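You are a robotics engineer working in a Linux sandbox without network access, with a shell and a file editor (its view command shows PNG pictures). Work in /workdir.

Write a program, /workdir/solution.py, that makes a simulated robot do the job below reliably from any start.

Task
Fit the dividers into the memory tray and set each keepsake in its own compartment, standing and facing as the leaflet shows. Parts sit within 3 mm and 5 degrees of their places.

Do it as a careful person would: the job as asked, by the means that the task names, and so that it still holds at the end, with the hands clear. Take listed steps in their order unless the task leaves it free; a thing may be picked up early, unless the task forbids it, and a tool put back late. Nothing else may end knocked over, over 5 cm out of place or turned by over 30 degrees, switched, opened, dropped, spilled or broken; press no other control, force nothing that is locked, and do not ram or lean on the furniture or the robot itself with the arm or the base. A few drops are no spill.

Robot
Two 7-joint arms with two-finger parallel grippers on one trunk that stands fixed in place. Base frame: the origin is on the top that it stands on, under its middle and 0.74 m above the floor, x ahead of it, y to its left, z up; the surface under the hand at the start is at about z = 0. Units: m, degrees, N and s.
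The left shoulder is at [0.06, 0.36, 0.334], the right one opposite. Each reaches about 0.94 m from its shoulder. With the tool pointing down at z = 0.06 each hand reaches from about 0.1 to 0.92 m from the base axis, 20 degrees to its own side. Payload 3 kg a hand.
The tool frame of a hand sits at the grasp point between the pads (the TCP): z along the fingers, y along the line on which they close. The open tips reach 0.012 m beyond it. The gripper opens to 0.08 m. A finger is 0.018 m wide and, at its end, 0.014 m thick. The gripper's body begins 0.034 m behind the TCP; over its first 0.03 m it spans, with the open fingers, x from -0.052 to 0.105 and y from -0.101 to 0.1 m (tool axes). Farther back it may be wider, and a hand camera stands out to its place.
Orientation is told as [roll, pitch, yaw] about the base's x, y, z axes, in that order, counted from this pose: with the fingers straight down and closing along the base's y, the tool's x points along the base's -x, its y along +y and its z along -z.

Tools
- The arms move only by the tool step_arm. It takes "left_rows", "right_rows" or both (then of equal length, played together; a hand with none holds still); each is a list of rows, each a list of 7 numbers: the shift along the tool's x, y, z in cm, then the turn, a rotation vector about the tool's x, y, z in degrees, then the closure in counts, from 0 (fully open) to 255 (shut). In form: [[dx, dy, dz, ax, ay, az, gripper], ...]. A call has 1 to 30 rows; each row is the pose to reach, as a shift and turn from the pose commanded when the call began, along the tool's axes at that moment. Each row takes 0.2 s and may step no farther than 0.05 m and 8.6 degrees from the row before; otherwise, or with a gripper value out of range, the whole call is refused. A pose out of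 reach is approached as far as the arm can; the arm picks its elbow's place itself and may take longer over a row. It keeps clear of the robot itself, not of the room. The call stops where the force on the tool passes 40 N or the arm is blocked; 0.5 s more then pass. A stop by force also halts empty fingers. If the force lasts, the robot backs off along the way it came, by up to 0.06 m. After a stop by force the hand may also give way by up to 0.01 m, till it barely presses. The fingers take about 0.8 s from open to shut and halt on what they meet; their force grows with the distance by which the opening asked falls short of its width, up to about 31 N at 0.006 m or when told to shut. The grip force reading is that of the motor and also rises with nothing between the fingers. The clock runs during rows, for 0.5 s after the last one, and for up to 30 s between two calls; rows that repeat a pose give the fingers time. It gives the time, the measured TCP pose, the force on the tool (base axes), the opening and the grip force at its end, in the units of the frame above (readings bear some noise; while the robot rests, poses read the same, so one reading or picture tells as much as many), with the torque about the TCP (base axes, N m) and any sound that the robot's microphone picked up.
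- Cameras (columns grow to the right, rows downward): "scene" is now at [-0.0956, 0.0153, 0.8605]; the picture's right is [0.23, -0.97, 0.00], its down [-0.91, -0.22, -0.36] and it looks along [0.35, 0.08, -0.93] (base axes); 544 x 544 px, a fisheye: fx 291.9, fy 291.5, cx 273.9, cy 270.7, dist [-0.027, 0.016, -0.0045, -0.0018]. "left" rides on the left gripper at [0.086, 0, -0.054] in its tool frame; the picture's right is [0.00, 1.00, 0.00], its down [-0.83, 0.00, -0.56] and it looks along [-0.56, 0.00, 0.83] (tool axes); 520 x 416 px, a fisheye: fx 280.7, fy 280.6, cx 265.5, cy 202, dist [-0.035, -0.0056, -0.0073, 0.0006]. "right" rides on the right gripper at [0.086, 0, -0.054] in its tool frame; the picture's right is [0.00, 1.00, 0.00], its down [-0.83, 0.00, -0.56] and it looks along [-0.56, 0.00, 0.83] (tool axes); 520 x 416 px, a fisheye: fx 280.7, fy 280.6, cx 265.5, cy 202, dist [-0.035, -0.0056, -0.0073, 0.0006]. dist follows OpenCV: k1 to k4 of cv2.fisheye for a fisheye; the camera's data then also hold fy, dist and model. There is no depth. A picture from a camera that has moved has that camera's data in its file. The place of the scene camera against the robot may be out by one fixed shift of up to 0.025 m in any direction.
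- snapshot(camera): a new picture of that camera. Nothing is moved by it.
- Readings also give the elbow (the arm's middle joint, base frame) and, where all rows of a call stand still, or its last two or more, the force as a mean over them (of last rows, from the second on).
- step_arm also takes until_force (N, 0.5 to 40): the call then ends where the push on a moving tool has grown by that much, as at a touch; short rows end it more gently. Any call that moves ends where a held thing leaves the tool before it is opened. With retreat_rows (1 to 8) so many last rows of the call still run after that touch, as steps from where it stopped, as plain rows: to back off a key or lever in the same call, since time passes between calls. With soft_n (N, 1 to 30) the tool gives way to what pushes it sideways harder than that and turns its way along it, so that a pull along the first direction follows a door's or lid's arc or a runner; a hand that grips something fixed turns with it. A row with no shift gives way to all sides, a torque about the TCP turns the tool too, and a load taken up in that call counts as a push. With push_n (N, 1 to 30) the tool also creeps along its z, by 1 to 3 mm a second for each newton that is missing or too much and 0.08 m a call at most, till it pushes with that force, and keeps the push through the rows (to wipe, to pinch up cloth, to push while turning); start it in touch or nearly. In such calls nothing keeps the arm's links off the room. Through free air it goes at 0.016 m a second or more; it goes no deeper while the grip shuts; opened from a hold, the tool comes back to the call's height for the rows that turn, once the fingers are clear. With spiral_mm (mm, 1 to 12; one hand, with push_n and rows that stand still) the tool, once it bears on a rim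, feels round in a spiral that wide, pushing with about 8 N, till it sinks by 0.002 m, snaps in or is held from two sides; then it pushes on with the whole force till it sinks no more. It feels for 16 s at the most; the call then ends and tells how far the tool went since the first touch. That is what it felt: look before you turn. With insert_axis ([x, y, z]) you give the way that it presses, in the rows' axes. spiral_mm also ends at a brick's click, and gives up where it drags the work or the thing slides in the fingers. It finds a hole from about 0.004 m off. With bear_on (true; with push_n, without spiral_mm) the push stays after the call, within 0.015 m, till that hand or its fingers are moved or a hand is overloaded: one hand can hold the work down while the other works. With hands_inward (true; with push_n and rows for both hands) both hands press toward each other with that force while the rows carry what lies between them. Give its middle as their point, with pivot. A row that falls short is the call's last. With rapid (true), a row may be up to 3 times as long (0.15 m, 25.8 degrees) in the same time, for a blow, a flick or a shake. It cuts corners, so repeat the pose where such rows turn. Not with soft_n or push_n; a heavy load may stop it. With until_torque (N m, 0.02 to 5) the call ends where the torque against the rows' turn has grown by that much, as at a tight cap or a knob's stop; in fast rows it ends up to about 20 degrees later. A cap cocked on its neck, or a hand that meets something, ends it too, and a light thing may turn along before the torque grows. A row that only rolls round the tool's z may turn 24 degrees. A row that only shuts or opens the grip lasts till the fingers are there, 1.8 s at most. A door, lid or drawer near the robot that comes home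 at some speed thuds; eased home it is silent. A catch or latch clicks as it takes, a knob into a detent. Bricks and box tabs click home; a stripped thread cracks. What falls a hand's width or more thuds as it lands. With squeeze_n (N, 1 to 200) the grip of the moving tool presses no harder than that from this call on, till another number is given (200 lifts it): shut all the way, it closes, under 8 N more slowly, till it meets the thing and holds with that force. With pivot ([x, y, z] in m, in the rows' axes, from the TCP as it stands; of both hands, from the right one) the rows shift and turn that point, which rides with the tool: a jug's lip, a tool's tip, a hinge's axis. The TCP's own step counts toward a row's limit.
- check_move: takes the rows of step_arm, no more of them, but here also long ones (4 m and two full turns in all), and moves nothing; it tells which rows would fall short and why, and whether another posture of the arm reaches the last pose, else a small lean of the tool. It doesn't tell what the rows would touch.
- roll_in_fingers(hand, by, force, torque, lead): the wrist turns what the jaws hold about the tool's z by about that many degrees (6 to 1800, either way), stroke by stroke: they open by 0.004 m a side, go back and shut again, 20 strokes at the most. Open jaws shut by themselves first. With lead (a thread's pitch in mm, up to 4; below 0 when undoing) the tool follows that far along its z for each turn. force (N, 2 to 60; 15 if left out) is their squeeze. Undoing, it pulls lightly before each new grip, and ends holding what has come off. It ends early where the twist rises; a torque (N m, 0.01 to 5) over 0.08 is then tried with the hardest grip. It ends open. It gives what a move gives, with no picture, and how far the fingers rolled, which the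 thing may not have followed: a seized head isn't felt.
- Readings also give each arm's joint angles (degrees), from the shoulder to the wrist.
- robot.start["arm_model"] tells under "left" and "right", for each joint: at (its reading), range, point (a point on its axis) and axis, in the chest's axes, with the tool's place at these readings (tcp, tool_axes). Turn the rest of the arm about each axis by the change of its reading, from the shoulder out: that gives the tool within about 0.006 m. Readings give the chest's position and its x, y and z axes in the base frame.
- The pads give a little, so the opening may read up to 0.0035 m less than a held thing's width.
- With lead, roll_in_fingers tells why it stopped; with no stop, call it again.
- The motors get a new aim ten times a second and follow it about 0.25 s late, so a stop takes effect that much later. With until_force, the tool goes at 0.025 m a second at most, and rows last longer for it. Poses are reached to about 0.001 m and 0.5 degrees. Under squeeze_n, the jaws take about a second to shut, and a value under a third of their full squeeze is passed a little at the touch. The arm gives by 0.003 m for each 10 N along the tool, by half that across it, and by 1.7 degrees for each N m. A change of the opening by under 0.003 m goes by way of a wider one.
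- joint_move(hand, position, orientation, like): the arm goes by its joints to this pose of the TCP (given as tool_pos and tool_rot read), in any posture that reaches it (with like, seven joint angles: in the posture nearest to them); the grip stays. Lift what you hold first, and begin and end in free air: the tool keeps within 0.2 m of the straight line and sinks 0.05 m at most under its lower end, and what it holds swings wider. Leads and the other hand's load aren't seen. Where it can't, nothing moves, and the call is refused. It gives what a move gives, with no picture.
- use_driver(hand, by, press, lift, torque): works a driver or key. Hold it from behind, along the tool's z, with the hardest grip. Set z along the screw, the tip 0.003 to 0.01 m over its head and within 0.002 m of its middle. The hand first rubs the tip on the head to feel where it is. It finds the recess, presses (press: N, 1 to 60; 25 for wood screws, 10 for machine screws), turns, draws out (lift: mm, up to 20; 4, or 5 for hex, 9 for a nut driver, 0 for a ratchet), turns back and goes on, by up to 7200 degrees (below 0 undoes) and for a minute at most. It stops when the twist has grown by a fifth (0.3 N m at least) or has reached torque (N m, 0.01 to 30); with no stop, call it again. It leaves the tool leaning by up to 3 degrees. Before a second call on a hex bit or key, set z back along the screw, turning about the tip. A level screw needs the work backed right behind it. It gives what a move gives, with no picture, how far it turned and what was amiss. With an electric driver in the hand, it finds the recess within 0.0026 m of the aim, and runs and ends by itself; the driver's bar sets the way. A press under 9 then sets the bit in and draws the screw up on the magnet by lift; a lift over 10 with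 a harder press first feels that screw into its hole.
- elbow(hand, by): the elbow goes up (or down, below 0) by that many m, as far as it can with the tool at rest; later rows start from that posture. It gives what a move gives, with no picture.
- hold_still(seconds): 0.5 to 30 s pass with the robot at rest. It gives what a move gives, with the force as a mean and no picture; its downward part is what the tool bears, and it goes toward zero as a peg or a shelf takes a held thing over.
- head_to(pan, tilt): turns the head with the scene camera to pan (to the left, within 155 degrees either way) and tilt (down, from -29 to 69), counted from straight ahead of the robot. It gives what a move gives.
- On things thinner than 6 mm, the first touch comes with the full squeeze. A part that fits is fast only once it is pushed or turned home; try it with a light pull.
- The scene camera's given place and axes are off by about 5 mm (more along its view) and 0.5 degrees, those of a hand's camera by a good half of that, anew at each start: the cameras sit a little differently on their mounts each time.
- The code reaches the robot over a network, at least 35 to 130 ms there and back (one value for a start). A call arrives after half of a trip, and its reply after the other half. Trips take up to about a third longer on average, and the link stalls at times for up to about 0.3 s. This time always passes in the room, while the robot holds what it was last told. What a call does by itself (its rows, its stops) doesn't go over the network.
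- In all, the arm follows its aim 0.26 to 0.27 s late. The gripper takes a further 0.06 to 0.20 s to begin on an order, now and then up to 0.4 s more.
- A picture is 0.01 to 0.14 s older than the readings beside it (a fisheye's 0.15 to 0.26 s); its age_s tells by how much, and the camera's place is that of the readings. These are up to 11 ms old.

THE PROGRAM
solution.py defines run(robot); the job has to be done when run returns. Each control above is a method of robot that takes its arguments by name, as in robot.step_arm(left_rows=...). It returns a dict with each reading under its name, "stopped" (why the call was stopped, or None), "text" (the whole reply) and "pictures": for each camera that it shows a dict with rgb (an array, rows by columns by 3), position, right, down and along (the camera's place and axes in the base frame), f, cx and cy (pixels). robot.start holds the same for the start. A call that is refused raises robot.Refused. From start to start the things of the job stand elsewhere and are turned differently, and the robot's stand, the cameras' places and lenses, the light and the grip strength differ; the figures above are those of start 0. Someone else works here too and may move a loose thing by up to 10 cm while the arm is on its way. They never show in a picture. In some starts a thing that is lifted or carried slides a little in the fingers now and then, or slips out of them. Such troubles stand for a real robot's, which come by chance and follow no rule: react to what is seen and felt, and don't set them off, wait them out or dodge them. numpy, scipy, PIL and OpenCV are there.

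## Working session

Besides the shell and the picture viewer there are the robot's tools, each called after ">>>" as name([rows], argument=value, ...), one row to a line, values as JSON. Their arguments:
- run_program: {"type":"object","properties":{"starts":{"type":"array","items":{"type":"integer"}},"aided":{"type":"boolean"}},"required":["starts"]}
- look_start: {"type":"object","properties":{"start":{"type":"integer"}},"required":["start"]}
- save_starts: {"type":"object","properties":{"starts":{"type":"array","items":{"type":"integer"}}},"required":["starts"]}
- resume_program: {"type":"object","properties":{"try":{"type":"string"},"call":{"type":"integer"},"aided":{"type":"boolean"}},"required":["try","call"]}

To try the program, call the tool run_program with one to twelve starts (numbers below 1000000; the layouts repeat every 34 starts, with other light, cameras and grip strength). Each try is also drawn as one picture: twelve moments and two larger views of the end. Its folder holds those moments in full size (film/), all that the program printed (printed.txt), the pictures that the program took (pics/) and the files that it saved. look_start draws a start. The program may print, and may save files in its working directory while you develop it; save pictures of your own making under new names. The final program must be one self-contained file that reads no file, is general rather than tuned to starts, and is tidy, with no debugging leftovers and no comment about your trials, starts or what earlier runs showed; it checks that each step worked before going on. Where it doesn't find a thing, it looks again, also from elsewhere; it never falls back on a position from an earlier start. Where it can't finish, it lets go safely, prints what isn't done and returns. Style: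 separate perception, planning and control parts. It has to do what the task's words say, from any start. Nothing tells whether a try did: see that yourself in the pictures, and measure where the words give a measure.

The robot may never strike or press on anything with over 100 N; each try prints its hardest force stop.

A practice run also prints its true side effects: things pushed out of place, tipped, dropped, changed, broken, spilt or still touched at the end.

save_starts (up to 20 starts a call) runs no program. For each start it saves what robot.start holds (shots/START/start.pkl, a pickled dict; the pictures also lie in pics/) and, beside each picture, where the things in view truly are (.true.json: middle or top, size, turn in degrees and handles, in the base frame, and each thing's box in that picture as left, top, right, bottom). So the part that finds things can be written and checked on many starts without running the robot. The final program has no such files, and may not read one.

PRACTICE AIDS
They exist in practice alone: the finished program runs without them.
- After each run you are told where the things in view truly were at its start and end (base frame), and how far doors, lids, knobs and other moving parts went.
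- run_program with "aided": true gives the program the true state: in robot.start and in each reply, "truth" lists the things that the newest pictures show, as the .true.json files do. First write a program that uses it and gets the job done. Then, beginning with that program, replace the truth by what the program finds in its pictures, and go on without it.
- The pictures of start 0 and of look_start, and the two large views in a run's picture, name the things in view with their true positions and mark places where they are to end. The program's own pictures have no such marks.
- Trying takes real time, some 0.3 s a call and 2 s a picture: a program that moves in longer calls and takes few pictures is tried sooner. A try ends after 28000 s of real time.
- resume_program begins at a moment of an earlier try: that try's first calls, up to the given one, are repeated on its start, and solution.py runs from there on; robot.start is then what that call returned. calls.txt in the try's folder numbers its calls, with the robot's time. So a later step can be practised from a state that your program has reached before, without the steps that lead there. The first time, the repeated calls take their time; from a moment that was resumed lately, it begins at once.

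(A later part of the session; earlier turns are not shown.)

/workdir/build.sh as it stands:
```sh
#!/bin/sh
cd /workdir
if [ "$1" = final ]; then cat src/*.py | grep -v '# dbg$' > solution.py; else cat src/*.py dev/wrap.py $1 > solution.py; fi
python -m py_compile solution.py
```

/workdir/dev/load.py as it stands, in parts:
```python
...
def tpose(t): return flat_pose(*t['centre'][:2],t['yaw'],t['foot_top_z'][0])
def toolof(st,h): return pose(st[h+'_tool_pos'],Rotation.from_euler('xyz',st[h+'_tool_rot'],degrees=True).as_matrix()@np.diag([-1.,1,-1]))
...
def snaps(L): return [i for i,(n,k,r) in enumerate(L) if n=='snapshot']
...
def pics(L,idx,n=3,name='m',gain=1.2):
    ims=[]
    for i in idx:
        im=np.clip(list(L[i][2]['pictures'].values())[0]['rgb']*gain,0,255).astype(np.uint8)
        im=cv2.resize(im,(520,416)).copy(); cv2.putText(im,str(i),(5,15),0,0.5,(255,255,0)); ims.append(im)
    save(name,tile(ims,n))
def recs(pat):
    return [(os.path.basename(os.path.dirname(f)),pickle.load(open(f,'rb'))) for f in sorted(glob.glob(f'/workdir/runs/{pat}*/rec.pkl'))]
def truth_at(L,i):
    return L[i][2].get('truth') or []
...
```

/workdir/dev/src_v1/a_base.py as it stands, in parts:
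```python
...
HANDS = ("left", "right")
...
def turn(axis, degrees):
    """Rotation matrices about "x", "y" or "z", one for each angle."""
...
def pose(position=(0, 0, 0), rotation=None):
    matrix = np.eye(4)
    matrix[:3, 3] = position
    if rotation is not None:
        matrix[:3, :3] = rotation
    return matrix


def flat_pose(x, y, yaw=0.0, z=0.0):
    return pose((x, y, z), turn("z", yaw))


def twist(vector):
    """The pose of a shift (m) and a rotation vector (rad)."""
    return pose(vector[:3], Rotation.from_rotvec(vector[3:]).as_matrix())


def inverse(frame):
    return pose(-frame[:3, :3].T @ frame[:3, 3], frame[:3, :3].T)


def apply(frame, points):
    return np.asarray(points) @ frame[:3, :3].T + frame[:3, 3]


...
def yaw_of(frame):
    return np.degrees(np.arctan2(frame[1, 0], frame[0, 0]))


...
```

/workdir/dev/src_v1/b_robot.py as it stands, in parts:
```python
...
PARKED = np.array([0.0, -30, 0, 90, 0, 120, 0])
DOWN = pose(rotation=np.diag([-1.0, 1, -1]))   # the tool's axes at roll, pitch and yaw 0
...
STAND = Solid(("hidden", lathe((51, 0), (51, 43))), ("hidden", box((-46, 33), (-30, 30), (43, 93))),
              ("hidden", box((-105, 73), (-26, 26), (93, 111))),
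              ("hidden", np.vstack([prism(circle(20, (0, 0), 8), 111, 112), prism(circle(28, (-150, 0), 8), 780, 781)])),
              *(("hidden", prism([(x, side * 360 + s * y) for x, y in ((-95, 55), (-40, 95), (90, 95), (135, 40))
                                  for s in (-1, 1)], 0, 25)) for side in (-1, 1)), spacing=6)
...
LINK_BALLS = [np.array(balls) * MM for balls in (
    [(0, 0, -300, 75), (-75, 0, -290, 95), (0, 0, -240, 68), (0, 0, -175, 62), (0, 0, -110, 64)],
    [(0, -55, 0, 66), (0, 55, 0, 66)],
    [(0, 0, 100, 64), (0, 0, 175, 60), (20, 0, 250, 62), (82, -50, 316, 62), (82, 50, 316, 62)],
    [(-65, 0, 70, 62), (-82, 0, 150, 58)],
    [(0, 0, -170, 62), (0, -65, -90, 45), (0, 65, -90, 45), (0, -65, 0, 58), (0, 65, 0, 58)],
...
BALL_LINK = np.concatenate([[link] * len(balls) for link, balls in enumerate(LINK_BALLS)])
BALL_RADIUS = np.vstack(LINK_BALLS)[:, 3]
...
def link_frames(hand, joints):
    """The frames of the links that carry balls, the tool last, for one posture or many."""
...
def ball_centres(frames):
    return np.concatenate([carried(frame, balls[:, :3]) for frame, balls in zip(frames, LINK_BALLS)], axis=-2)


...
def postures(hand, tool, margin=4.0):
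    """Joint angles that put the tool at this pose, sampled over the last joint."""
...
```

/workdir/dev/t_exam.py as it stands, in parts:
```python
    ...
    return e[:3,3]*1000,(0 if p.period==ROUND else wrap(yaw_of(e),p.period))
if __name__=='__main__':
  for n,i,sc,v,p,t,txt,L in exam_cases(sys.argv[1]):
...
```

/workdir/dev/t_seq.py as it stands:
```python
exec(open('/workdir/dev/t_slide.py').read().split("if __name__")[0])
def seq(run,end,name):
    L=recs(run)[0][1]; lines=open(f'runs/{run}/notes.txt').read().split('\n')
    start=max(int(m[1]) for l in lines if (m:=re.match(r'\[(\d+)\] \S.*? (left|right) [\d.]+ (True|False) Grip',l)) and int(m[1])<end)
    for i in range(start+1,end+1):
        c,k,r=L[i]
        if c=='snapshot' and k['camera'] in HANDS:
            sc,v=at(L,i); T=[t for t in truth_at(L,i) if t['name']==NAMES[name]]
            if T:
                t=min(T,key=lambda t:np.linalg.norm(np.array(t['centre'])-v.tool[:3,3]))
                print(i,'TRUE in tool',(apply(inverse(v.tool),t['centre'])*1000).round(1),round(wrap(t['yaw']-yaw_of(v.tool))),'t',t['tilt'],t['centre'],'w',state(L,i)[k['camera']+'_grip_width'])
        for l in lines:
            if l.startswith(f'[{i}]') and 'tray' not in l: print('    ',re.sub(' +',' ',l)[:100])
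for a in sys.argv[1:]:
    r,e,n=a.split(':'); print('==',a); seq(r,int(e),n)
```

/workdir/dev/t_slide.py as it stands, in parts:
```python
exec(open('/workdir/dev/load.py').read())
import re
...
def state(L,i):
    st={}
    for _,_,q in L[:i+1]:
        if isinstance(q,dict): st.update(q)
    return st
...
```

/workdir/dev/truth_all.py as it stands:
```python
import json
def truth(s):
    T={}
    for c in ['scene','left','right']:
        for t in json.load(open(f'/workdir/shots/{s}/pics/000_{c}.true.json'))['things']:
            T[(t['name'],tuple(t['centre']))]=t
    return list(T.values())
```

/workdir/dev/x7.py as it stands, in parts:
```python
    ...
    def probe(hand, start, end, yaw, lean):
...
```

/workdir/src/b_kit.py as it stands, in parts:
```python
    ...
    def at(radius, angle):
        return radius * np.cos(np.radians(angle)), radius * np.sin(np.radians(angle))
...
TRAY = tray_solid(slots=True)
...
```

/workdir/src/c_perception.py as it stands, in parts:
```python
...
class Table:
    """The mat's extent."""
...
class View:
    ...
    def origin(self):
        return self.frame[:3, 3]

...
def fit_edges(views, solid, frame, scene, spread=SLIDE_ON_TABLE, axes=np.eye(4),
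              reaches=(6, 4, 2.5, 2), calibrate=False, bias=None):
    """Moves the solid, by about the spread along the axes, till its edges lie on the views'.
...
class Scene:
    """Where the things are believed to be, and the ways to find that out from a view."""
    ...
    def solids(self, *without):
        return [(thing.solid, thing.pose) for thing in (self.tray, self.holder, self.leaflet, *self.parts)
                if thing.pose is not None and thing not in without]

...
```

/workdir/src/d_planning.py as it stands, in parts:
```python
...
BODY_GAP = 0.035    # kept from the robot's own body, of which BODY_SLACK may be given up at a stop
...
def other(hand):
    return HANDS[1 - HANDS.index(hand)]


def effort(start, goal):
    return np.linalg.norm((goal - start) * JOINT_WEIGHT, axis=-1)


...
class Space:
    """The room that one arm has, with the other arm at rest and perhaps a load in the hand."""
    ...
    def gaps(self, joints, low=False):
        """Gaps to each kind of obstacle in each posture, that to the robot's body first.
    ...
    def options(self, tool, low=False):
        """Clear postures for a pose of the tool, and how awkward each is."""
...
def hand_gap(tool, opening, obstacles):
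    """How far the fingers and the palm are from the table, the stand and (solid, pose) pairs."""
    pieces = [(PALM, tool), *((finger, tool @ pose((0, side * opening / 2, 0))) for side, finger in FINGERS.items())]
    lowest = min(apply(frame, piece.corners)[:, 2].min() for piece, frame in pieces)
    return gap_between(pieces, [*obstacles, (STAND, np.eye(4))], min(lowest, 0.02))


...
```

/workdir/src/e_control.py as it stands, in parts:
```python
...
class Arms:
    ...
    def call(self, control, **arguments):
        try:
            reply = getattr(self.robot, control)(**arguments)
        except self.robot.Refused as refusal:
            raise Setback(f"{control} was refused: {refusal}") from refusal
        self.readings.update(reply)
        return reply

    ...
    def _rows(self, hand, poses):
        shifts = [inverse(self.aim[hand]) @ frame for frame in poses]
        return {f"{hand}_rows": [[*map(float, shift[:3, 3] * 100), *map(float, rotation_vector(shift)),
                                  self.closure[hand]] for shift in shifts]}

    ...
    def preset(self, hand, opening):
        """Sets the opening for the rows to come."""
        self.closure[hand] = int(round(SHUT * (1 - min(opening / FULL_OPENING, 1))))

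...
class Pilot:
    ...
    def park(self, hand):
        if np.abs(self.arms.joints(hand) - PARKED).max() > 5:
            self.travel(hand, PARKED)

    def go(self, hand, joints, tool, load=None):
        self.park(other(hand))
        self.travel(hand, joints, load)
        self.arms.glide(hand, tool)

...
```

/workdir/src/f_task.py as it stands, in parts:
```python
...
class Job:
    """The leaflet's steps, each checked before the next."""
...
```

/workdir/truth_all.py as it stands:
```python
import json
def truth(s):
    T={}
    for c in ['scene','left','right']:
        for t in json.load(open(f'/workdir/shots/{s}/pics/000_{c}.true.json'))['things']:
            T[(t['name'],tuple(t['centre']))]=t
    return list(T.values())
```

```bash
cd /workdir; export OMP_NUM_THREADS=1 OPENBLAS_NUM_THREADS=1; python dev/t_seq.py 016_start0:622:compass 016_start5:547:'sand bottle' 016_start5:599:'sunset photo' 016_start5:660:pail 016_start0:737:heart 2>&1 | cut -c1-170
```

```text
== 016_start0:622:compass
615 TRUE in tool [ 0.8 -0.  85.8] 0 t 0 [0.328, -0.093, 0.008] w 0.0518
     [615] see compass [328.4 -92.7 0. ] 164.92 c3.8 v1.00 e0.64
618 TRUE in tool [-0.3  0.7 28.3] -1 t 0 [0.328, -0.093, 0.008] w 0.0518
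     [618] see compass [327.7 -92.7 0. ] 164.58 c4.2 v1.00 e0.88
     [622] gripped 0.0337 36 [-1.6 1.1 -0.8]
== 016_start5:547:sand bottle
529 TRUE in tool [-0.4  0.4 74.9] 53 t 0 [0.459, 0.023, 0.021] w 0.0402
     [529] see sand bottle [458.7 23.7 0. ] 2.71 c4.3 v1.00 e0.78
532 TRUE in tool [ 0.3 -0.6 40.4] 53 t 0 [0.459, 0.023, 0.021] w 0.0402
     [532] see sand bottle [458.5 23.4 0. ] 2.04 c4.2 v1.00 e0.75
     [536] gripped 0.0238 24.6 [-0.3 -0.2 -1. ]
537 TRUE in tool [0.9 0.1 1. ] 53 t 0 [0.459, 0.023, 0.021] w 0.0238
     [537] ref [-0.3 0.2 0. ] 0.0
542 TRUE in tool [1.  0.3 1.5] 45 t 0 [0.295, 0.311, 0.105] w 0.0241
     [542] held [-0. -0. 0.2] [-0. 1.1 -0. ] 0.81 0.83
545 TRUE in tool [1.2 0.6 1.4] 45 t 1 [0.296, 0.31, 0.062] w 0.0241
     [545] held [-0.3 0. 0.3] [ 0. 1.1 -0. ] 0.77 0.82
     [546] stop: stopped in row 4 (right hand): the force on the tool changed by as much as was asked; th
     [547] SETBACK Setback it met something on the way down
== 016_start5:599:sunset photo
579 TRUE in tool [ 5.4  2.2 86.3] -87 t 0 [0.021, -0.101, 0.009] w 0.0502
     [579] see sunset photo [ 20.1 -100.4 0. ] -140.99 c3.6 v1.00 e0.90
582 TRUE in tool [ 8.9 -0.3 27.3] -90 t 0 [0.021, -0.101, 0.009] w 0.0502
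     [582] see sunset photo [ 19.1 -99.6 -0. ] -140.84 c3.8 v0.97 e0.81
     [586] gripped 0.0334 34 [-0.3 0.2 -0.4]
587 TRUE in tool [4.6 0.1 9.6] -90 t 0 [0.02, -0.101, 0.009] w 0.0334
     [587] ref [-0.4 -0. 0.1] -0.1
594 TRUE in tool [ 5.  -0.1 10.2] -90 t 0 [0.316, 0.248, 0.093] w 0.0331
     [594] held [ 0.4 0. -0.2] [-0. -0. 0.1] 0.78 0.67
597 TRUE in tool [ 4.6 -0.5 10.2] -90 t 0 [0.296, 0.25, 0.051] w 0.0331
     [597] held [-0. 0.1 0. ] [-0. -0. 0.1] 0.74 0.72 0.69 0.72
     [598] stop: stopped in row 5 (left hand): the force on the tool changed by as much as was asked; the
     [599] SETBACK Setback it met something on the way down
== 016_start5:660:pail
642 TRUE in tool [ 0.4  0.1 87.5] -165 t 0 [0.371, -0.079, 0.014] w 0.0489
     [642] see pail [371.5 -78.7 -0. ] -1.49 c3.0 v1.00 e0.85
645 TRUE in tool [-1.   0.  33.4] -165 t 0 [0.371, -0.079, 0.014] w 0.0489
     [645] see pail [371.3 -78.6 -0. ] 0.28 c3.4 v1.00 e0.98
     [649] gripped 0.0312 33 [ 1. -0.8 0. ]
650 TRUE in tool [-0.9 -0.1 13. ] -165 t 2 [0.372, -0.078, 0.014] w 0.0312
     [650] ref [-0.5 -0.5 -0. ] 0.0
655 TRUE in tool [-0.7 -0.2 12.7] -165 t 2 [0.294, 0.186, 0.099] w 0.0312
     [655] held [-0.4 0.2 -0.2] [ 0. 1.9 -0.1] 0.76 0.86
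658 TRUE in tool [-1.3  0.1 12.6] -165 t 3 [0.295, 0.186, 0.057] w 0.0312
     [658] held [-1. 0.7 0.3] [-0. 1.6 0.6] 0.7 0.79
     [659] stop: stopped in row 7 (right hand): the force on the tool changed by as much as was asked; th
     [660] SETBACK Setback it met something on the way down
== 016_start0:737:heart
719 TRUE in tool [-1.   5.7 85.2] -41 t 0 [0.339, -0.12, 0.008] w 0.0497
     [719] see heart [ 338.6 -120.5 0. ] -89.0 c1.9 v1.00 e0.91
722 TRUE in tool [-1.3  4.6 28.4] -42 t 0 [0.339, -0.12, 0.008] w 0.0497
     [722] see heart [ 338.3 -120.2 0. ] -89.31 c1.5 v1.00 e0.91
     [726] gripped 0.0327 33 [-0.7 0.9 -1.2]
727 TRUE in tool [ 1.8  4.1 11.7] -42 t 0 [0.339, -0.121, 0.008] w 0.0327
     [727] ref [-0.4 -0.2 -0. ] -1.2
732 TRUE in tool [ 1.6  4.5 11.6] -42 t 0 [0.322, 0.096, 0.092] w 0.0327
     [732] held [ 0. -0.1 0. ] [-0. -0. -0.] 0.9 0.91
735 TRUE in tool [ 1.7  4.7 11.2] -42 t 0 [0.321, 0.096, 0.05] w 0.0327
     [735] held [-0. 0.1 -0.1] [ 0. -0. -0.] 0.91 0.91
     [736] stop: stopped in row 3 (right hand): the force on the tool changed by as much as was asked; th
     [737] SETBACK Setback it met something on the way down
```

```bash
cd /workdir; export OMP_NUM_THREADS=1 OPENBLAS_NUM_THREADS=1; cat > /tmp/a.py <<'E'
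exec(open('/workdir/dev/t_slide.py').read().split("if __name__")[0])
L=recs('016_start5')[0][1]
for i in (465,475,484,493):
    c,k,r=L[i]; print(i,c,{a:str(b)[:400] for a,b in r.items() if 'short' in a or 'posture' in a or 'lean' in a})
    st=state(L,i); h='left' if 'left_rows' in k else 'right'; print(h,st[h+'_joint angles'],st[h+'_tool_pos'],st[h+'_tool_rot'],np.round(k[h+'_rows'][-1],1))
print(L[465][2]['text'][:900])
L=recs('016_start0')[0][1]
for i in range(586,593):
    c,k,r=L[i]; st=state(L,i); print(i,c,st['right_tool_pos'],st['right_force'],st['right_moment'],st['right_grip_width'],{a:b for a,b in k.items() if 'rows' not in a})
pics(L,[s for s in snaps(L) if 578<s<625][:6])
E
python /tmp/a.py
```

```text
465 check_move {'right hand would fall short': "row 1, 2, 3 (row 1: the arm would meet the robot's body; short by 0.005 m and 0.0 degrees; no clear posture reaches the last pose from here; it does with the tool turned by [2.0, 15.0, 0.0] degrees about the base axes)"}
right [36.0, 56.7, 48.7, 91.1, -31.4, 52.6, -83.3] [0.2013, 0.3098, 0.0933] [0.0, -14.9, 173.9] [-0.1  0.   7.8  0.9  0.   3.3 83. ]
475 check_move {'left hand would fall short': "row 1, 2, 3 (row 1: the arm would meet the robot's body; short by 0.007 m and 0.0 degrees; no clear posture reaches the last pose from here; it does with the tool turned by [2.0, 15.0, 0.0] degrees about the base axes)"}
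left [66.3, 15.2, -57.4, 161.6, -153.3, -28.1, -26.7] [0.1999, 0.3089, 0.093] [-0.2, -15.1, 170.8] [ 0.   0.   7.8 -0.  -0.  -0.1 83. ]
484 check_move {'right hand would fall short': "row 1, 2, 3 (row 1: the arm would meet the robot's body; short by 0.017 m and 0.0 degrees; no clear posture reaches the last pose from here)"}
right [59.1, 36.1, 19.4, 113.9, 2.4, 15.4, -39.4] [0.1865, 0.2901, 0.0934] [0.0, -20.0, 110.5] [ 0.1 -0.   7.9 -0.3  0.  -0.7 93. ]
493 check_move {'left hand would fall short': "row 1, 2, 3 (row 1: the arm would meet the robot's body; short by 0.016 m and 0.0 degrees; no clear posture reaches the last pose from here)"}
left [26.4, 12.6, 23.4, 160.6, 156.4, -29.2, 4.2] [0.1865, 0.2901, 0.0934] [0.0, -20.1, 111.3] [ 0.1  0.   7.9  0.1  0.   0.4 93. ]
right hand would fall short: row 1, 2, 3 (row 1: the arm would meet the robot's body; short by 0.005 m and 0.0 degrees; no clear posture reaches the last pose from here; it does with the tool turned by [2.0, 15.0, 0.0] degrees about the base axes)
586 check_move [0.3286, -0.0926, 0.0931] [0.4, 1.0, 0.1] [0.03, 0.0, -0.01] 0.0518 {}
587 step_arm [0.3272, -0.0928, 0.0372] [-0.1, -0.2, -0.2] [0.0, 0.0, -0.05] 0.0518 {}
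588 snapshot [0.3272, -0.0928, 0.0372] [-0.1, -0.2, -0.2] [0.0, 0.0, -0.05] 0.0518 {'camera': 'right'}
589 step_arm [0.3272, -0.0928, 0.0372] [-0.4, 0.1, 0.3] [0.02, 0.0, -0.01] 0.0518 {}
590 step_arm [0.3282, -0.0927, 0.0372] [0.0, 1.2, -0.3] [-0.03, 0.03, 0.01] 0.0518 {}
591 step_arm [0.3298, -0.0931, 0.0217] [-0.7, 0.0, 0.3] [0.07, 0.03, -0.01] 0.0518 {'until_force': 6}
592 step_arm [0.3286, -0.0937, 0.1004] [-0.6, 0.8, -0.7] [0.03, 0.02, -0.01] 0.0518 {'until_force': 15}
```

View /workdir/pics/m.png

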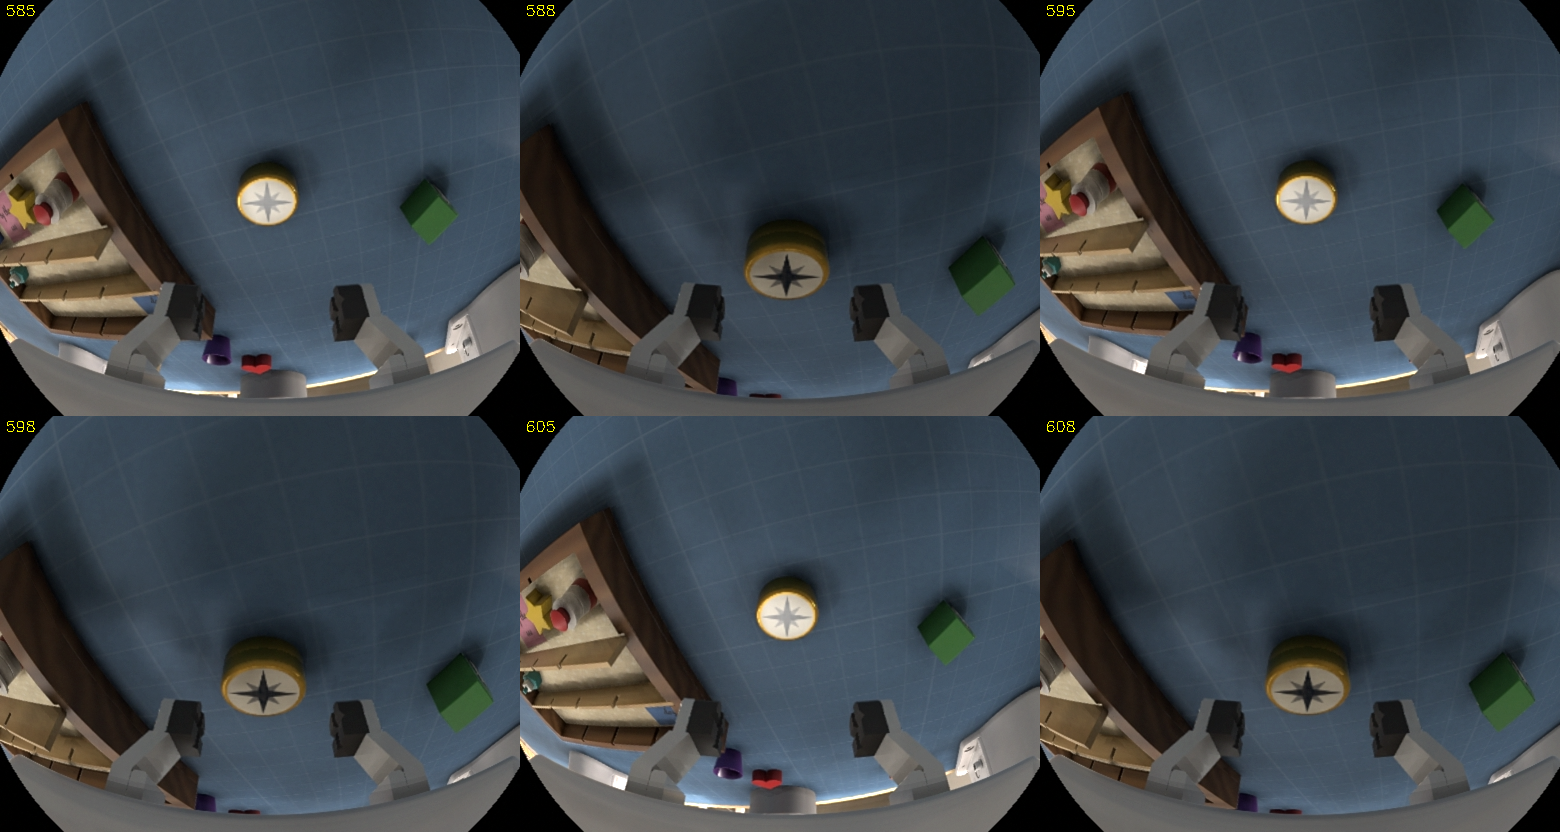

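```bash
cd /workdir; export OMP_NUM_THREADS=1 OPENBLAS_NUM_THREADS=1; cat > /tmp/a.py <<'E'
exec(open('/workdir/dev/t_slide.py').read().split("if __name__")[0])
L=recs('016_start0')[0][1]
for i in (590,591,600,601,610,611,620,621):
    c,k,r=L[i]; st=state(L,i); print(i,c,st['t'],st['right_tool_pos'],st['right_tool_rot'],st['right_force'],st['right_joint angles'],r.get('stopped'))
print(np.round(L[591][1]['right_rows'],2))
for t in truth_at(L,588): print(t['name'],t['centre'],t['foot_top_z'],t['tilt'])
# all guarded stops: resting force
for n,L in recs('01[36]'):
    out=[]
    for i,(c,k,r) in enumerate(L):
        if c=='step_arm' and isinstance(r,dict) and r['stopped'] and 'until_force' in k:
            h='left' if 'left_rows' in k else 'right'; st=state(L,i); out.append(f"{i}:{k['until_force']}:{st[h+'_force'][2]:.1f}")
    print(n,*out)
import glob,json
X=np.array([t['centre'] for s in range(34) for t in truth(s) if t['name'] not in('tray leaflet',)]); print(X.min(0),X.max(0))
E
python /tmp/a.py
```

```text
590 step_arm 973.8 [0.3282, -0.0927, 0.0372] [0.1, 0.0, 164.7] [0.0, 1.2, -0.3] [43.0, 15.6, 1.2, 157.7, -3.1, 6.8, -117.5] None
591 step_arm 975.4 [0.3298, -0.0931, 0.0217] [0.0, 0.0, 164.7] [-0.7, 0.0, 0.3] [42.9, 19.1, 0.9, 156.7, -3.7, 4.2, -117.3] stopped in row 4 (right hand): the force on the tool changed by as much as was asked; the commanded pose now lies on the row's line, as far along as the tool got
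600 step_arm 986.7 [0.3274, -0.0926, 0.0372] [0.1, 0.0, 164.7] [0.5, 0.4, 0.2] [41.4, 15.6, 2.3, 157.8, -5.6, 6.8, -115.6] None
601 step_arm 988.4 [0.3281, -0.0917, 0.0212] [-0.3, 0.0, 164.7] [0.1, 0.0, 0.6] [41.8, 19.2, 1.6, 156.8, -6.4, 3.8, -115.0] stopped in row 4 (right hand): the force on the tool changed by as much as was asked; the commanded pose now lies on the row's line, as far along as the tool got
610 step_arm 1000.9 [0.3271, -0.0924, 0.0364] [0.0, -0.1, 164.0] [-0.5, -0.9, -0.3] [39.6, 15.9, 3.5, 157.7, -7.9, 6.5, -113.2] None
611 step_arm 1002.6 [0.3278, -0.0935, 0.0188] [-0.1, -0.1, 164.0] [0.2, 0.1, -0.7] [40.7, 19.7, 2.0, 156.7, -9.0, 3.7, -112.4] stopped in row 4 (right hand): the force on the tool changed by as much as was asked; the commanded pose now lies on the row's line, as far along as the tool got
620 step_arm 1015.1 [0.3271, -0.0925, 0.0372] [0.0, -0.2, 164.5] [0.0, 0.1, 1.1] [40.7, 15.6, 2.9, 157.8, -5.3, 6.7, -115.7] None
621 step_arm 1016.5 [0.3259, -0.0934, 0.0193] [0.0, -0.2, 164.5] [0.1, -0.1, -0.2] [41.7, 19.5, 1.7, 157.0, -6.2, 3.7, -114.9] None
[[ 0.    0.    0.46  0.    0.    0.   89.  ]
 [ 0.    0.    0.93  0.    0.    0.   89.  ]
 [ 0.    0.    1.39  0.    0.    0.   89.  ]
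 [ 0.    0.    1.86  0.    0.    0.   89.  ]]
memory tray [0.321, 0.128, 0.017] [0.0, 0.034] 0
long divider [0.351, 0.124, 0.034] [0.009, 0.058] 6
long divider [0.289, 0.128, 0.022] [0.01, 0.034] 0
short divider [0.312, 0.407, 0.018] [0.006, 0.03] 0
short divider [0.355, 0.412, 0.018] [0.006, 0.03] 9
short divider [0.394, 0.425, 0.018] [0.006, 0.03] 0
beach photo block [0.383, 0.222, 0.018] [0.01, 0.027] 0
yellow star [0.384, 0.1, 0.018] [0.01, 0.026] 0
toy lighthouse [0.382, 0.032, 0.033] [0.01, 0.056] 0
toy boat [0.32, 0.22, 0.025] [0.01, 0.04] 0
brass compass [0.328, -0.093, 0.008] [0.0, 0.016] 0
heart keepsake [0.09, -0.006, 0.008] [0.0, 0.016] 0
toy beach hut [0.285, -0.197, 0.017] [0.0, 0.033] 0
sand bottle [0.102, 0.152, 0.021] [0.0, 0.041] 0
sunset photo block [0.045, -0.185, 0.009] [0.0, 0.017] 0
toy pail [0.156, 0.018, 0.014] [0.0, 0.027] 0
013_start18 97:5:0.2 99:5:-0.9 100:5:-0.9 101:5:0.9 102:5:0.0 132:5:0.3 133:5:0.9 134:5:0.5 161:5:-0.3 163:5:1.8 164:5:1.3 165:5:1.8 166:5:1.2 194:5:1.6 196:5:0.5 197:5:1.5 198:5:0.4 199:5:1.9 269:5:-0.5 270:5:0.3 322:5:0.9 351:5:0.8 352:5:1.4 367:6:0.3
013_start22 67:5:0.8 68:5:-0.4 129:5:-0.3 130:5:-0.3 131:5:1.0 162:5:0.2 163:5:-0.2 194:5:1.2 195:5:0.0 196:5:0.4 257:5:1.7 258:5:0.0 284:5:0.1 483:5:2.3 484:5:3.0
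013_start31 68:5:0.0 100:5:0.2 101:5:0.1 133:5:1.0 165:5:1.6 198:5:0.7 288:5:1.4 363:5:1.0
013_start33 67:5:0.3 99:5:1.2 100:5:0.9 138:5:1.4 141:5:1.2 174:5:0.8 261:5:0.4 288:5:2.0
016_start0 66:8:0.6 76:8:0.1 86:8:-0.6 96:8:1.2 106:8:0.6 446:6:0.6 538:4:0.7 591:6:0.3 601:6:0.6 611:6:-0.7 637:4:0.4 670:4:0.5 708:4:-0.3 736:6:-0.3 854:4:-0.2 897:4:0.5 929:4:0.8
016_start1 71:8:2.0 103:8:0.8 462:4:0.4 520:4:1.3 549:4:0.8 634:4:1.4 667:4:0.5
016_start5 66:8:-1.4 119:8:0.3 363:4:2.2 423:4:0.7 455:4:0.5 546:6:1.3 598:6:0.5 659:6:1.3
[ 0.006 -0.656  0.008] [0.611 0.588 0.023]
```

```bash
cd /workdir; export OMP_NUM_THREADS=1 OPENBLAS_NUM_THREADS=1; cat > /tmp/a.py <<'E'
exec(open('/workdir/dev/t_slide.py').read().split("if __name__")[0])
for n,L in recs('0'):
  for i,(c,k,r) in enumerate(L):
    if c!='check_move' or not isinstance(r,dict): continue
    if n[:3] not in('013','016'): continue
    st=state(L,i); h='left' if 'left_rows' in k else 'right'; T=toolof(st,h); row=np.array(k[h+'_rows'][-1])
    G=T@twist(np.r_[row[:3]/100,np.radians(row[3:6])]); J=postures(h,G,0)
    if not len(J): print(n,i,'noik'); continue
    q=J[effort(np.array(st[h+'_joint angles']),J).argmin()]
    sp=Space(Scene(),h,np.array(st[other(h)+'_joint angles'])); g=sp.gaps(np.array([st[h+'_joint angles'],q]),True) if 0 else None
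    sp.scene.solids=lambda *a:[(STAND,np.eye(4))]
    g=sp.gaps(np.array([st[h+'_joint angles'],q]),True)[:,0]+BODY_GAP
    bad=any('short' in a for a in r)
    if g.min()<0.05 or bad: print(n,i,h,G[:3,3].round(3),(g*1000).round(),'REFUSED' if bad else '')
X=np.array([(s,*t['centre'][:2],) for s in range(34) for t in truth(s) if t['name'] not in('tray leaflet',)])
N=[t['name'] for s in range(34) for t in truth(s) if t['name'] not in('tray leaflet',)]
d=np.hypot(X[:,1]-0.06,np.abs(X[:,2])-0.36)
for k in np.argsort(d)[:24]: print(X[k].round(3),N[k],d[k].round(3))
E
python /tmp/a.py; grep -l check_move dev/x*.py
```

```text
013_start18 111 right [0.256 0.28  0.03 ] [45. 72.] 
013_start18 211 left [ 0.236 -0.382  0.022] [42. 38.] 
013_start18 226 left [ 0.257 -0.288  0.022] [43. 47.] 
013_start18 449 left [ 0.301 -0.348  0.022] [33. 49.] 
013_start22 108 right [0.233 0.266 0.03 ] [47. 50.] 
013_start22 238 left [ 0.241 -0.345  0.022] [31. 56.] 
013_start22 383 left [ 0.219 -0.269  0.036] [40. 53.] 
013_start31 110 right [0.223 0.256 0.03 ] [46. 53.] 
013_start31 239 left [ 0.255 -0.385  0.022] [19. 35.] 
013_start31 375 left [ 0.22  -0.228  0.021] [47. 74.] 
013_start31 528 left [ 0.138 -0.205  0.031] [49. 23.] 
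013_start33 117 right [0.284 0.353 0.03 ] [38. 49.] 
013_start33 408 left [ 0.249 -0.357  0.023] [24. 47.] 
016_start0 832 right [0.103 0.154 0.021] [37. 54.] 
016_start0 872 left [ 0.046 -0.186  0.019] [57. 28.] 
016_start1 646 left [ 0.059 -0.177  0.027] [33. 25.] 
016_start5 465 right [0.18  0.312 0.018] [38. 20.] REFUSED
016_start5 475 left [0.18  0.312 0.018] [46. -4.] REFUSED
016_start5 484 right [0.178 0.315 0.018] [40. 11.] REFUSED
016_start5 493 left [0.177 0.314 0.018] [41. 10.] REFUSED
016_start5 580 left [ 0.02  -0.1    0.019] [21. 58.] 
[16.     0.14  -0.444] brass compass 0.116
[10.     0.178 -0.339] yellow star 0.12
[5.    0.174 0.313] heart keepsake 0.123
[28.     0.101 -0.238] toy boat 0.129
[26.     0.192 -0.314] sunset photo block 0.14
[ 4.     0.088 -0.214] brass compass 0.149
[ 9.     0.102 -0.209] beach photo block 0.157
[13.     0.162  0.238] toy beach hut 0.159
[12.     0.19   0.261] brass compass 0.163
[ 3.     0.076 -0.195] toy beach hut 0.166
[19.     0.127  0.206] heart keepsake 0.168
[23.     0.071 -0.191] beach photo block 0.169
[27.     0.23  -0.354] toy pail 0.17
[27.     0.189 -0.471] sand bottle 0.17
[ 2.     0.142 -0.209] yellow star 0.172
[31.     0.138 -0.204] toy pail 0.174
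[11.     0.156  0.214] heart keepsake 0.175
[ 0.     0.045 -0.185] sunset photo block 0.176
[10.     0.14  -0.203] beach photo block 0.176
[26.     0.234  0.332] short divider 0.176
[18.     0.236 -0.382] beach photo block 0.177
[22.     0.239 -0.349] yellow star 0.179
[27.     0.223 -0.28 ] toy beach hut 0.182
[10.     0.223 -0.44 ] brass compass 0.182
dev/x3.py
dev/x7.py
```

```bash
cd /workdir; cat dev/x7.py | head -50; cat > dev/x11.py <<'E'


def _run(robot):
    job = Job(robot); arms, pilot, scene = job.arms, job.pilot, job.scene
    scene.table = Table(np.array([-0.05, -0.7]), np.array([0.78, 0.7]))
    scene.solids = lambda *a: [(STAND, np.eye(4))]
    for hand in HANDS: pilot.park(hand)
    seed = int(abs(robot.start["left_tool_pos"][0]) * 1e4)
    rng = np.random.default_rng(seed); out = []
    for hand in ("right", "left"):
        space = Space(scene, hand)
        home = pose((0.33, 0.22, 0.2)) @ DOWN
        J, C = space.options(home); pilot.go(hand, J[C.argmin()], home)
        n = 0; t0 = _tm.time()
        while n < 260 and _tm.time() - t0 < 500:
            r, b = rng.uniform(0.105, 0.175), np.radians(rng.uniform(-110, 70))
            T = flat_pose(0.06 + r * np.cos(b), 0.36 + r * np.sin(b), rng.uniform(0, 360), rng.choice([0.019, 0.019, 0.045, 0.09])) @ DOWN @ pose(rotation=turn("y", rng.uniform(-35, 55)))
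            if hand_gap(T, 0.05, []) < 0.001: continue
            J = postures(hand, T)
            if not len(J): continue
            g = space.gaps(J[::3], True); g = (g[:, 0] + BODY_GAP)[g[:, 1] > -0.01]
            if not len(g) or g.max() < 0.002 or g.max() > 0.045: continue
            arms.preset(hand, 0.05)
            rep = arms.call("check_move", **arms._rows(hand, [T]))
            txt = " ".join(str(v) for k, v in rep.items() if "short" in k)
            out.append((hand, T, g.max(), txt)); n += 1
        pilot.park(hand)
    _pk.dump(out, open("probe.pkl", "wb")); print(len(out))
E
./build.sh dev/x11.py
```

```text
def _run(robot):
    import re
    job = Job(robot); arms = job.arms
    for h in HANDS: job.park(h)
    other_b = ball_centres(link_frames("right", PARKED))
    def probe(hand, start, end, yaw, lean):
        R = turn("z", yaw) @ DOWN[:3, :3] @ turn("y", lean)
        _, tool, joints = job.planner.viewing(hand, [pose((start[0], start[1], 0.16), R)], arms.joints(hand))
        if tool is None: print("no posture", yaw, lean); return
        job.go(hand, joints, tool)
        poses = [pose(p, R) for p in np.linspace(start, end, 30)]
        r = arms.call("check_move", **arms._rows(hand, poses))
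        m = re.search(r"row (\d+): ([^;]*); short by ([\d.]+)", r["text"])
        if not m: print(start, yaw, lean, r["text"][:80]); return
        f = poses[int(m.group(1)) - 1]
        c = apply(f, LINK_BALLS[6][:, :3]); rad = LINK_BALLS[6][:, 3]
        S = STAND.distance(c) - rad; D = (np.linalg.norm(c[:, None] - other_b, axis=-1) - BALL_RADIUS).min(1) - rad
        print(yaw, lean, f[:3, 3].round(3), m.group(2), m.group(3), "stand", S.min().round(3), S.argmin(), "solid", STAND.distance(apply(f, PALM.edge_points)).min().round(3), "arm", D.min().round(3), D.argmin())
    for yaw, lean in ((180, 0), (90, 0), (0, 0), (135, 0), (180, 25), (0, -30), (-45, -40), (-90, 0)):
        probe("left", (0.21, 0.0, 0.022), (0.065, 0.0, 0.022), yaw, lean)
    for yaw, lean in ((90, 0), (0, 0)):
        probe("right", (0.0, -0.19, 0.022), (0.0, -0.06, 0.022), yaw, lean + (25 if yaw else 0))
    for yaw, lean in ((-90, 0), (90, 0), (0, 0), (-45, 0), (90, -25)):
        probe("left", (0.14, -0.12, 0.022), (0.08, -0.28, 0.022), yaw, lean)
```

>>> run_program(starts=[5,0])

```text
start 5: the program ran to its end; ended at 66 s after 533 calls; force stops 0; side effects: none; picture: runs/017_start5/film.png
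truly, at the start (base frame, m): memory tray middle [0.357, 0.218, 0.017], turned -90.0 degrees; long divider middle [0.45, 0.51, 0.018], turned -91.0 degrees; long divider middle [0.492, 0.509, 0.018], turned -91.0 degrees; short divider middle [0.324, 0.513, 0.018], turned -91.0 degrees; short divider middle [0.366, 0.512, 0.018], turned -91.0 degrees; short divider middle [0.408, 0.511, 0.018], turned -91.0 degrees; beach photo block middle [0.611, 0.024, 0.009], turned 55.0 degrees; yellow star middle [0.457, -0.191, 0.008], turned 61.0 degrees; toy lighthouse middle [0.308, 0.033, 0.023], turned 87.0 degrees; toy boat middle [0.535, 0.003, 0.015], turned 118.0 degrees; brass compass middle [0.232, 0.04, 0.008], turned 38.0 degrees; heart keepsake middle [0.174, 0.313, 0.008], turned -99.0 degrees; toy beach hut middle [0.503, 0.155, 0.017], turned -50.0 degrees; sand bottle middle [0.459, 0.023, 0.021], turned 8.0 degrees; sunset photo block middle [0.021, -0.101, 0.009], turned -141.0 degrees; toy pail middle [0.371, -0.079, 0.014], turned 150.0 degrees
truly, at the end (base frame, m): memory tray middle [0.357, 0.218, 0.017], turned -90.0 degrees; long divider middle [0.45, 0.51, 0.018], turned -91.0 degrees; long divider middle [0.492, 0.509, 0.018], turned -91.0 degrees; short divider middle [0.324, 0.513, 0.018], turned -91.0 degrees; short divider middle [0.366, 0.512, 0.018], turned -91.0 degrees; short divider middle [0.408, 0.511, 0.018], turned -91.0 degrees; beach photo block middle [0.611, 0.024, 0.009], turned 55.0 degrees; yellow star middle [0.457, -0.191, 0.008], turned 61.0 degrees; toy lighthouse middle [0.308, 0.033, 0.023], turned 87.0 degrees; toy boat middle [0.535, 0.003, 0.015], turned 118.0 degrees; brass compass middle [0.232, 0.04, 0.008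], turned 38.0 degrees; heart keepsake middle [0.174, 0.313, 0.008], turned -99.0 degrees; toy beach hut middle [0.503, 0.155, 0.017], turned -50.0 degrees; sand bottle middle [0.459, 0.023, 0.021], turned 8.0 degrees; sunset photo block middle [0.021, -0.101, 0.009], turned -141.0 degrees; toy pail middle [0.371, -0.079, 0.014], turned 150.0 degrees
[533] 520 | real 200 {'joint_move': 10, 'step_arm': 1, 'check_move': 172}

start 0: the program ran to its end; ended at 67 s after 534 calls; force stops 0; side effects: none; picture: runs/017_start0/film.png
truly, at the start (base frame, m): memory tray middle [0.322, 0.126, 0.017], turned -90.0 degrees; long divider middle [0.416, 0.465, 0.018], turned -61.0 degrees; long divider middle [0.452, 0.486, 0.018], turned -61.0 degrees; short divider middle [0.306, 0.404, 0.018], turned -61.0 degrees; short divider middle [0.343, 0.424, 0.018], turned -61.0 degrees; short divider middle [0.379, 0.445, 0.018], turned -61.0 degrees; beach photo block middle [0.51, -0.023, 0.009], turned 32.0 degrees; yellow star middle [0.535, -0.155, 0.008], turned -66.0 degrees; toy lighthouse middle [0.491, 0.121, 0.023], turned 137.0 degrees; toy boat middle [0.278, -0.289, 0.015], turned 113.0 degrees; brass compass middle [0.328, -0.093, 0.008], turned -16.0 degrees; toy beach hut middle [0.285, -0.197, 0.017], turned -138.0 degrees; sand bottle middle [0.102, 0.152, 0.021], turned -15.0 degrees; sunset photo block middle [0.045, -0.185, 0.009], turned -150.0 degrees; toy pail middle [0.156, 0.018, 0.014], turned -79.0 degrees; tray leaflet middle [0.675, 0.107, 0.133], turned -94.0 degrees
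truly, at the end (base frame, m): memory tray middle [0.322, 0.126, 0.017], turned -90.0 degrees; long divider middle [0.416, 0.465, 0.018], turned -61.0 degrees; long divider middle [0.452, 0.486, 0.018], turned -61.0 degrees; short divider middle [0.306, 0.404, 0.018], turned -61.0 degrees; short divider middle [0.343, 0.424, 0.018], turned -61.0 degrees; short divider middle [0.379, 0.445, 0.018], turned -61.0 degrees; beach photo block middle [0.51, -0.023, 0.009], turned 32.0 degrees; yellow star middle [0.535, -0.155, 0.008], turned -66.0 degrees; toy lighthouse middle [0.491, 0.121, 0.023], turned 137.0 degrees; toy boat middle [0.278, -0.289, 0.015], turned 113.0 degrees; brass compass middle [0.328, -0.093, 0.008], turned -16.0 degrees; heart keepsake middle [0.09, -0.006, 0.008], turned -97.0 degrees; toy beach hut middle [0.285, -0.197, 0.017], turned -138.0 degrees; sand bottle middle [0.102, 0.152, 0.021], turned -15.0 degrees; sunset photo block middle [0.045, -0.185, 0.009], turned -150.0 degrees; toy pail middle [0.156, 0.018, 0.014], turned -79.0 degrees
[534] 520 | real 197 {'joint_move': 10, 'step_arm': 1, 'check_move': 170}
```

```bash
cd /workdir; export OMP_NUM_THREADS=1 OPENBLAS_NUM_THREADS=1; cat > dev/t_probe.py <<'E'
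exec(open('/workdir/dev/load.py').read())
import re,collections
D=[x for f in glob.glob('runs/017*/probe.pkl') for x in pickle.load(open(f,'rb'))]
def kind(t):
    if not t: return 'ok'
    return re.sub(r'[-\d.]+','#',t)[:200]
if __name__=='__main__':
  for k,v in collections.Counter(kind(x[3]) for x in D).most_common(12): print(v,k)
  for hand in HANDS:
    for lo in range(0,45,5):
        s=[x for x in D if x[0]==hand and lo<=x[2]*1000<lo+5]
        print(hand,lo,len(s),sum('no clear posture' not in x[3] for x in s),sum(not x[3] for x in s))
E
python dev/t_probe.py
```

```text
323 row # (row #: the arm would meet the robot's body; short by # m and # degrees; no clear posture reaches the last pose from here; it does with the tool turned by [#, #, #] degrees about the base axes)
147 ok
141 row # (row #: joint #, # at its end (# is at the shoulder); short by # m and # degrees; no clear posture reaches the last pose from here; it does with the tool turned by [#, #, #] degrees about the ba
100 row # (row #: the arm would meet the robot's body; short by # m and # degrees; no clear posture reaches the last pose from here)
87 row # (row #: the arm would meet the robot's body; short by # m and # degrees; another posture of the arm reaches the last pose)
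59 row # (row #: the arm would meet the other arm; short by # m and # degrees; no clear posture reaches the last pose from here; it does with the tool turned by [#, #, #] degrees about the base axes)
38 row # (row #: joint #, # at its end (# is at the shoulder); short by # m and # degrees; no clear posture reaches the last pose from here)
36 row # (row #: joint #, # at its end (# is at the shoulder); short by # m and # degrees; another posture of the arm reaches the last pose)
33 row # (row #: joint # at its end (# is at the shoulder); short by # m and # degrees; no clear posture reaches the last pose from here; it does with the tool turned by [#, #, #] degrees about the base 
28 row # (row #: the arm would meet the other arm; short by # m and # degrees; no clear posture reaches the last pose from here)
23 row # (row #: joint # at its end (# is at the shoulder); short by # m and # degrees; another posture of the arm reaches the last pose)
19 row # (row #: the arm would meet the other arm; short by # m and # degrees; another posture of the arm reaches the last pose)
left 0 60 8 3
left 5 79 10 3
left 10 81 9 2
left 15 66 8 2
left 20 58 12 3
left 25 57 20 3
left 30 47 37 12
left 35 41 37 15
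left 40 31 30 11
right 0 55 5 3
right 5 93 5 2
right 10 73 9 3
right 15 66 8 4
right 20 63 8 4
right 25 56 25 15
right 30 45 26 16
right 35 34 26 20
right 40 35 29 26
```

```bash
cd /workdir; export OMP_NUM_THREADS=1 OPENBLAS_NUM_THREADS=1; cat > /tmp/a.py <<'E'
exec(open('/workdir/dev/t_probe.py').read().split("if __name__")[0])
base=ball_centres(link_frames('left',PARKED))[BALL_LINK<2]; br=BALL_RADIUS[BALL_LINK<2]
H=LINK_BALLS[6]
rows=[]
for hand,T,g,txt in D:
    d=np.linalg.norm(apply(T,H[:,:3])[:,None]-base,axis=-1)-br-H[:,3:]
    i,j=np.unravel_index(d.argmin(),d.shape); ok='no clear posture' not in txt
    if d.min()<g+0.002: rows.append((i,j,d.min(),ok,T[2,3]))
R=np.array(rows)
for i,j in sorted({(int(a),int(b)) for a,b in R[:,:2]}):
    s=R[(R[:,0]==i)&(R[:,1]==j)]
    if len(s)>4: print((H[i]*1000).round(),j,len(s),'ok:',np.sort(s[s[:,3]>0][:,2]*1000).round()[:7],'no:',np.sort(s[s[:,3]==0][:,2]*1000).round()[::-1][:7])
E
python /tmp/a.py
```

```text
[ 85.   0. -62.  30.] 1 17 ok: [10. 15. 27. 31. 31. 36. 40.] no: [38. 25. 19. 18. 13.  7.  6.]
[ 85.   0. -62.  30.] 2 177 ok: [19. 20. 23. 23. 26. 26. 26.] no: [32. 29. 28. 28. 28. 27. 26.]
[ 85.   0. -62.  30.] 3 65 ok: [2. 4. 5. 6. 8. 9. 9.] no: [38. 35. 29. 28. 24. 24. 21.]
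[ 85.   0. -62.  30.] 4 33 ok: [19. 22. 24. 29. 29. 30. 31.] no: [41. 35. 35. 27. 24. 22. 22.]
[-33.   0. -66.  27.] 1 9 ok: [23. 27. 29. 34.] no: [25. 22. 16.  9.  4.]
[-33.   0. -66.  27.] 2 117 ok: [26. 32. 33. 33. 33. 34. 34.] no: [37. 36. 35. 35. 34. 32. 32.]
[-33.   0. -66.  27.] 3 18 ok: [40. 44.] no: [36. 33. 32. 32. 30. 30. 28.]
[  0. -78. -62.  30.] 0 51 ok: [26. 31. 32. 33. 33. 34. 34.] no: [31. 28. 27. 25. 25. 21. 21.]
[  0. -78. -62.  30.] 1 27 ok: [ 4. 19. 20. 31. 31. 32. 35.] no: [36. 31. 26. 22. 21. 16. 14.]
[  0. -78. -62.  30.] 2 91 ok: [26. 35. 36. 36. 36. 38. 39.] no: [44. 34. 32. 31. 28. 25. 25.]
[  0. -78. -62.  30.] 3 39 ok: [39.] no: [33. 32. 28. 25. 24. 21. 21.]
[  0.  78. -62.  30.] 0 40 ok: [33. 35. 35. 38. 39. 39. 40.] no: [27. 26. 26. 26. 25. 24. 23.]
[  0.  78. -62.  30.] 1 34 ok: [ 7. 11. 12. 16. 17. 20. 20.] no: [27. 24. 18. 17. 16. 11. 10.]
[  0.  78. -62.  30.] 2 89 ok: [29. 30. 31. 31. 31. 35. 36.] no: [43. 41. 33. 32. 29. 29. 28.]
[  0.  78. -62.  30.] 3 26 ok: [41.] no: [40. 33. 31. 29. 18. 17. 16.]
[  0. -30. -18.  20.] 0 18 ok: [27. 32. 35. 42. 42. 44.] no: [28. 27. 24. 24. 24. 20. 20.]
[  0. -30. -18.  20.] 2 7 ok: [42.] no: [36. 32. 25. 19.  8.  7.]
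[  0.  30. -18.  20.] 0 22 ok: [39. 40. 41. 42.] no: [38. 36. 34. 30. 27. 25. 25.]
[  0.  30. -18.  20.] 1 7 ok: [26. 42.] no: [41. 21.  9.  9.  6.]
```

```bash
cd /workdir; export OMP_NUM_THREADS=1 OPENBLAS_NUM_THREADS=1; cat > dev/t_cam.py <<'E'
# Common camera correction + tray size, fitted over close and far views of the tray
exec(open('/workdir/dev/t_slide.py').read().split("if __name__")[0])
for n,L in recs(sys.argv[1]):
    S=snaps(L); out=[]
    for hand in HANDS:
        idx=[i for i in S if L[i][1]['camera']==hand and 'belief' in L[i][2]]
        cal=idx[:4]; later=[i for i in idx[4:]]
        if not later: continue
        sc,v=at(L,later[0]); cam=v.camera; m0=cam.mount_error.copy()
        res={}
        for i in cal+later[::2][:40]:
            sc2,v=at(L,i); v.camera.mount_error=m0.copy()
            if i in cal: sc2=sc
            T=[t for t in truth_at(L,i) if t['name']=='memory tray']
            if not T or np.linalg.norm(apply(inverse(sc2.tray.pose),v.origin)[:2])>0.2 and i not in cal: continue
            P,share=fit_edges([v],TRAY,sc2.tray.pose,sc2.solids(sc2.tray),np.array([.02,.02,.02,0,0,.02]),reaches=(3,2,2))
            if share<0.6: continue
            d=(P[:3,3]-tpose(T[0])[:3,3]); h=v.origin[2]
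            res.setdefault(0 if i in cal else 1 if h>0.19 else 2 if h>0.14 else 3,[]).append([h*1000,*(d@flat_pose(0,0,yaw_of(v.tool))[:3,:3])*1000])
        out.append(hand[0]+' '+' | '.join(f"{k} n{len(b)} "+' '.join(f'{a:.1f}' for a in np.median(b,0)) for k,b in sorted(res.items())))
    print(n,*out,sep='\n   ',flush=True)
E
python dev/t_cam.py '01[36]'
```

```text
013_start18
   l 0 n4 231.8 0.1 -0.1 -0.1 | 1 n1 199.0 -0.0 0.1 -0.9 | 2 n7 159.6 -0.3 -0.2 -0.2 | 3 n8 118.6 -0.3 -0.3 -0.1
   r 0 n4 225.2 -0.7 0.2 -0.1 | 1 n3 228.8 0.2 -0.2 0.1 | 2 n10 155.1 -0.2 -0.1 -0.3 | 3 n10 96.8 -0.7 -0.1 -0.3
013_start22
   l 0 n4 233.2 0.2 -0.3 -0.1 | 2 n9 160.8 -0.4 0.4 -0.1 | 3 n8 100.9 -0.5 0.3 -0.1
   r 0 n4 234.7 -0.1 0.1 -0.1 | 2 n11 164.2 0.0 -0.6 0.0 | 3 n8 110.6 -0.1 -0.6 0.1
013_start31
   l 0 n4 234.2 0.1 0.2 -0.1 | 1 n1 243.6 0.5 0.1 0.3 | 2 n8 162.4 -0.4 -0.5 -0.0 | 3 n7 103.0 -0.2 -0.4 0.3
   r 0 n4 234.4 0.3 0.1 0.0 | 2 n11 165.3 0.3 -0.4 -0.0 | 3 n10 103.4 0.2 -0.2 0.1
013_start33
   l 0 n4 237.9 0.0 -0.3 -0.0 | 1 n1 244.7 -0.3 -0.3 0.7 | 2 n10 165.6 -0.3 -0.1 -0.1 | 3 n10 105.3 -0.3 -0.3 -0.0
   r 0 n4 232.2 -0.1 -0.1 0.0 | 1 n1 236.5 0.3 -0.1 -1.0 | 2 n9 161.0 0.1 0.2 -0.0 | 3 n9 100.0 0.1 0.2 0.1
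016_start0
   l 0 n4 229.4 -0.0 0.2 -0.0 | 1 n2 203.9 0.7 -1.1 -3.7 | 2 n3 162.1 -0.1 -0.6 0.3 | 3 n8 114.9 -0.3 -0.3 0.4
   r 0 n4 233.9 0.3 0.1 -0.0 | 1 n10 208.5 0.2 0.2 0.3 | 2 n5 158.5 0.1 -0.4 0.0 | 3 n5 117.8 -0.3 -0.5 0.1
016_start1
   l 0 n4 237.2 -0.1 0.2 -0.0 | 1 n14 211.4 0.3 0.6 -0.6 | 2 n2 170.8 -0.3 -0.0 -0.4 | 3 n4 108.9 -0.2 0.1 -0.2
   r 0 n4 235.7 -0.1 -0.5 0.0 | 2 n6 160.6 -0.2 -0.4 0.1 | 3 n6 98.5 -0.4 -0.5 0.5
016_start5
   l 0 n4 237.6 0.3 -0.0 -0.1 | 1 n10 212.3 0.3 0.4 0.1 | 3 n6 126.0 -0.0 -0.3 0.4
   r 0 n4 233.8 0.5 0.2 -0.1 | 1 n1 208.9 0.2 0.7 -0.0 | 2 n9 158.4 -0.1 -0.1 -0.1 | 3 n11 110.7 -0.3 -0.4 0.0
```

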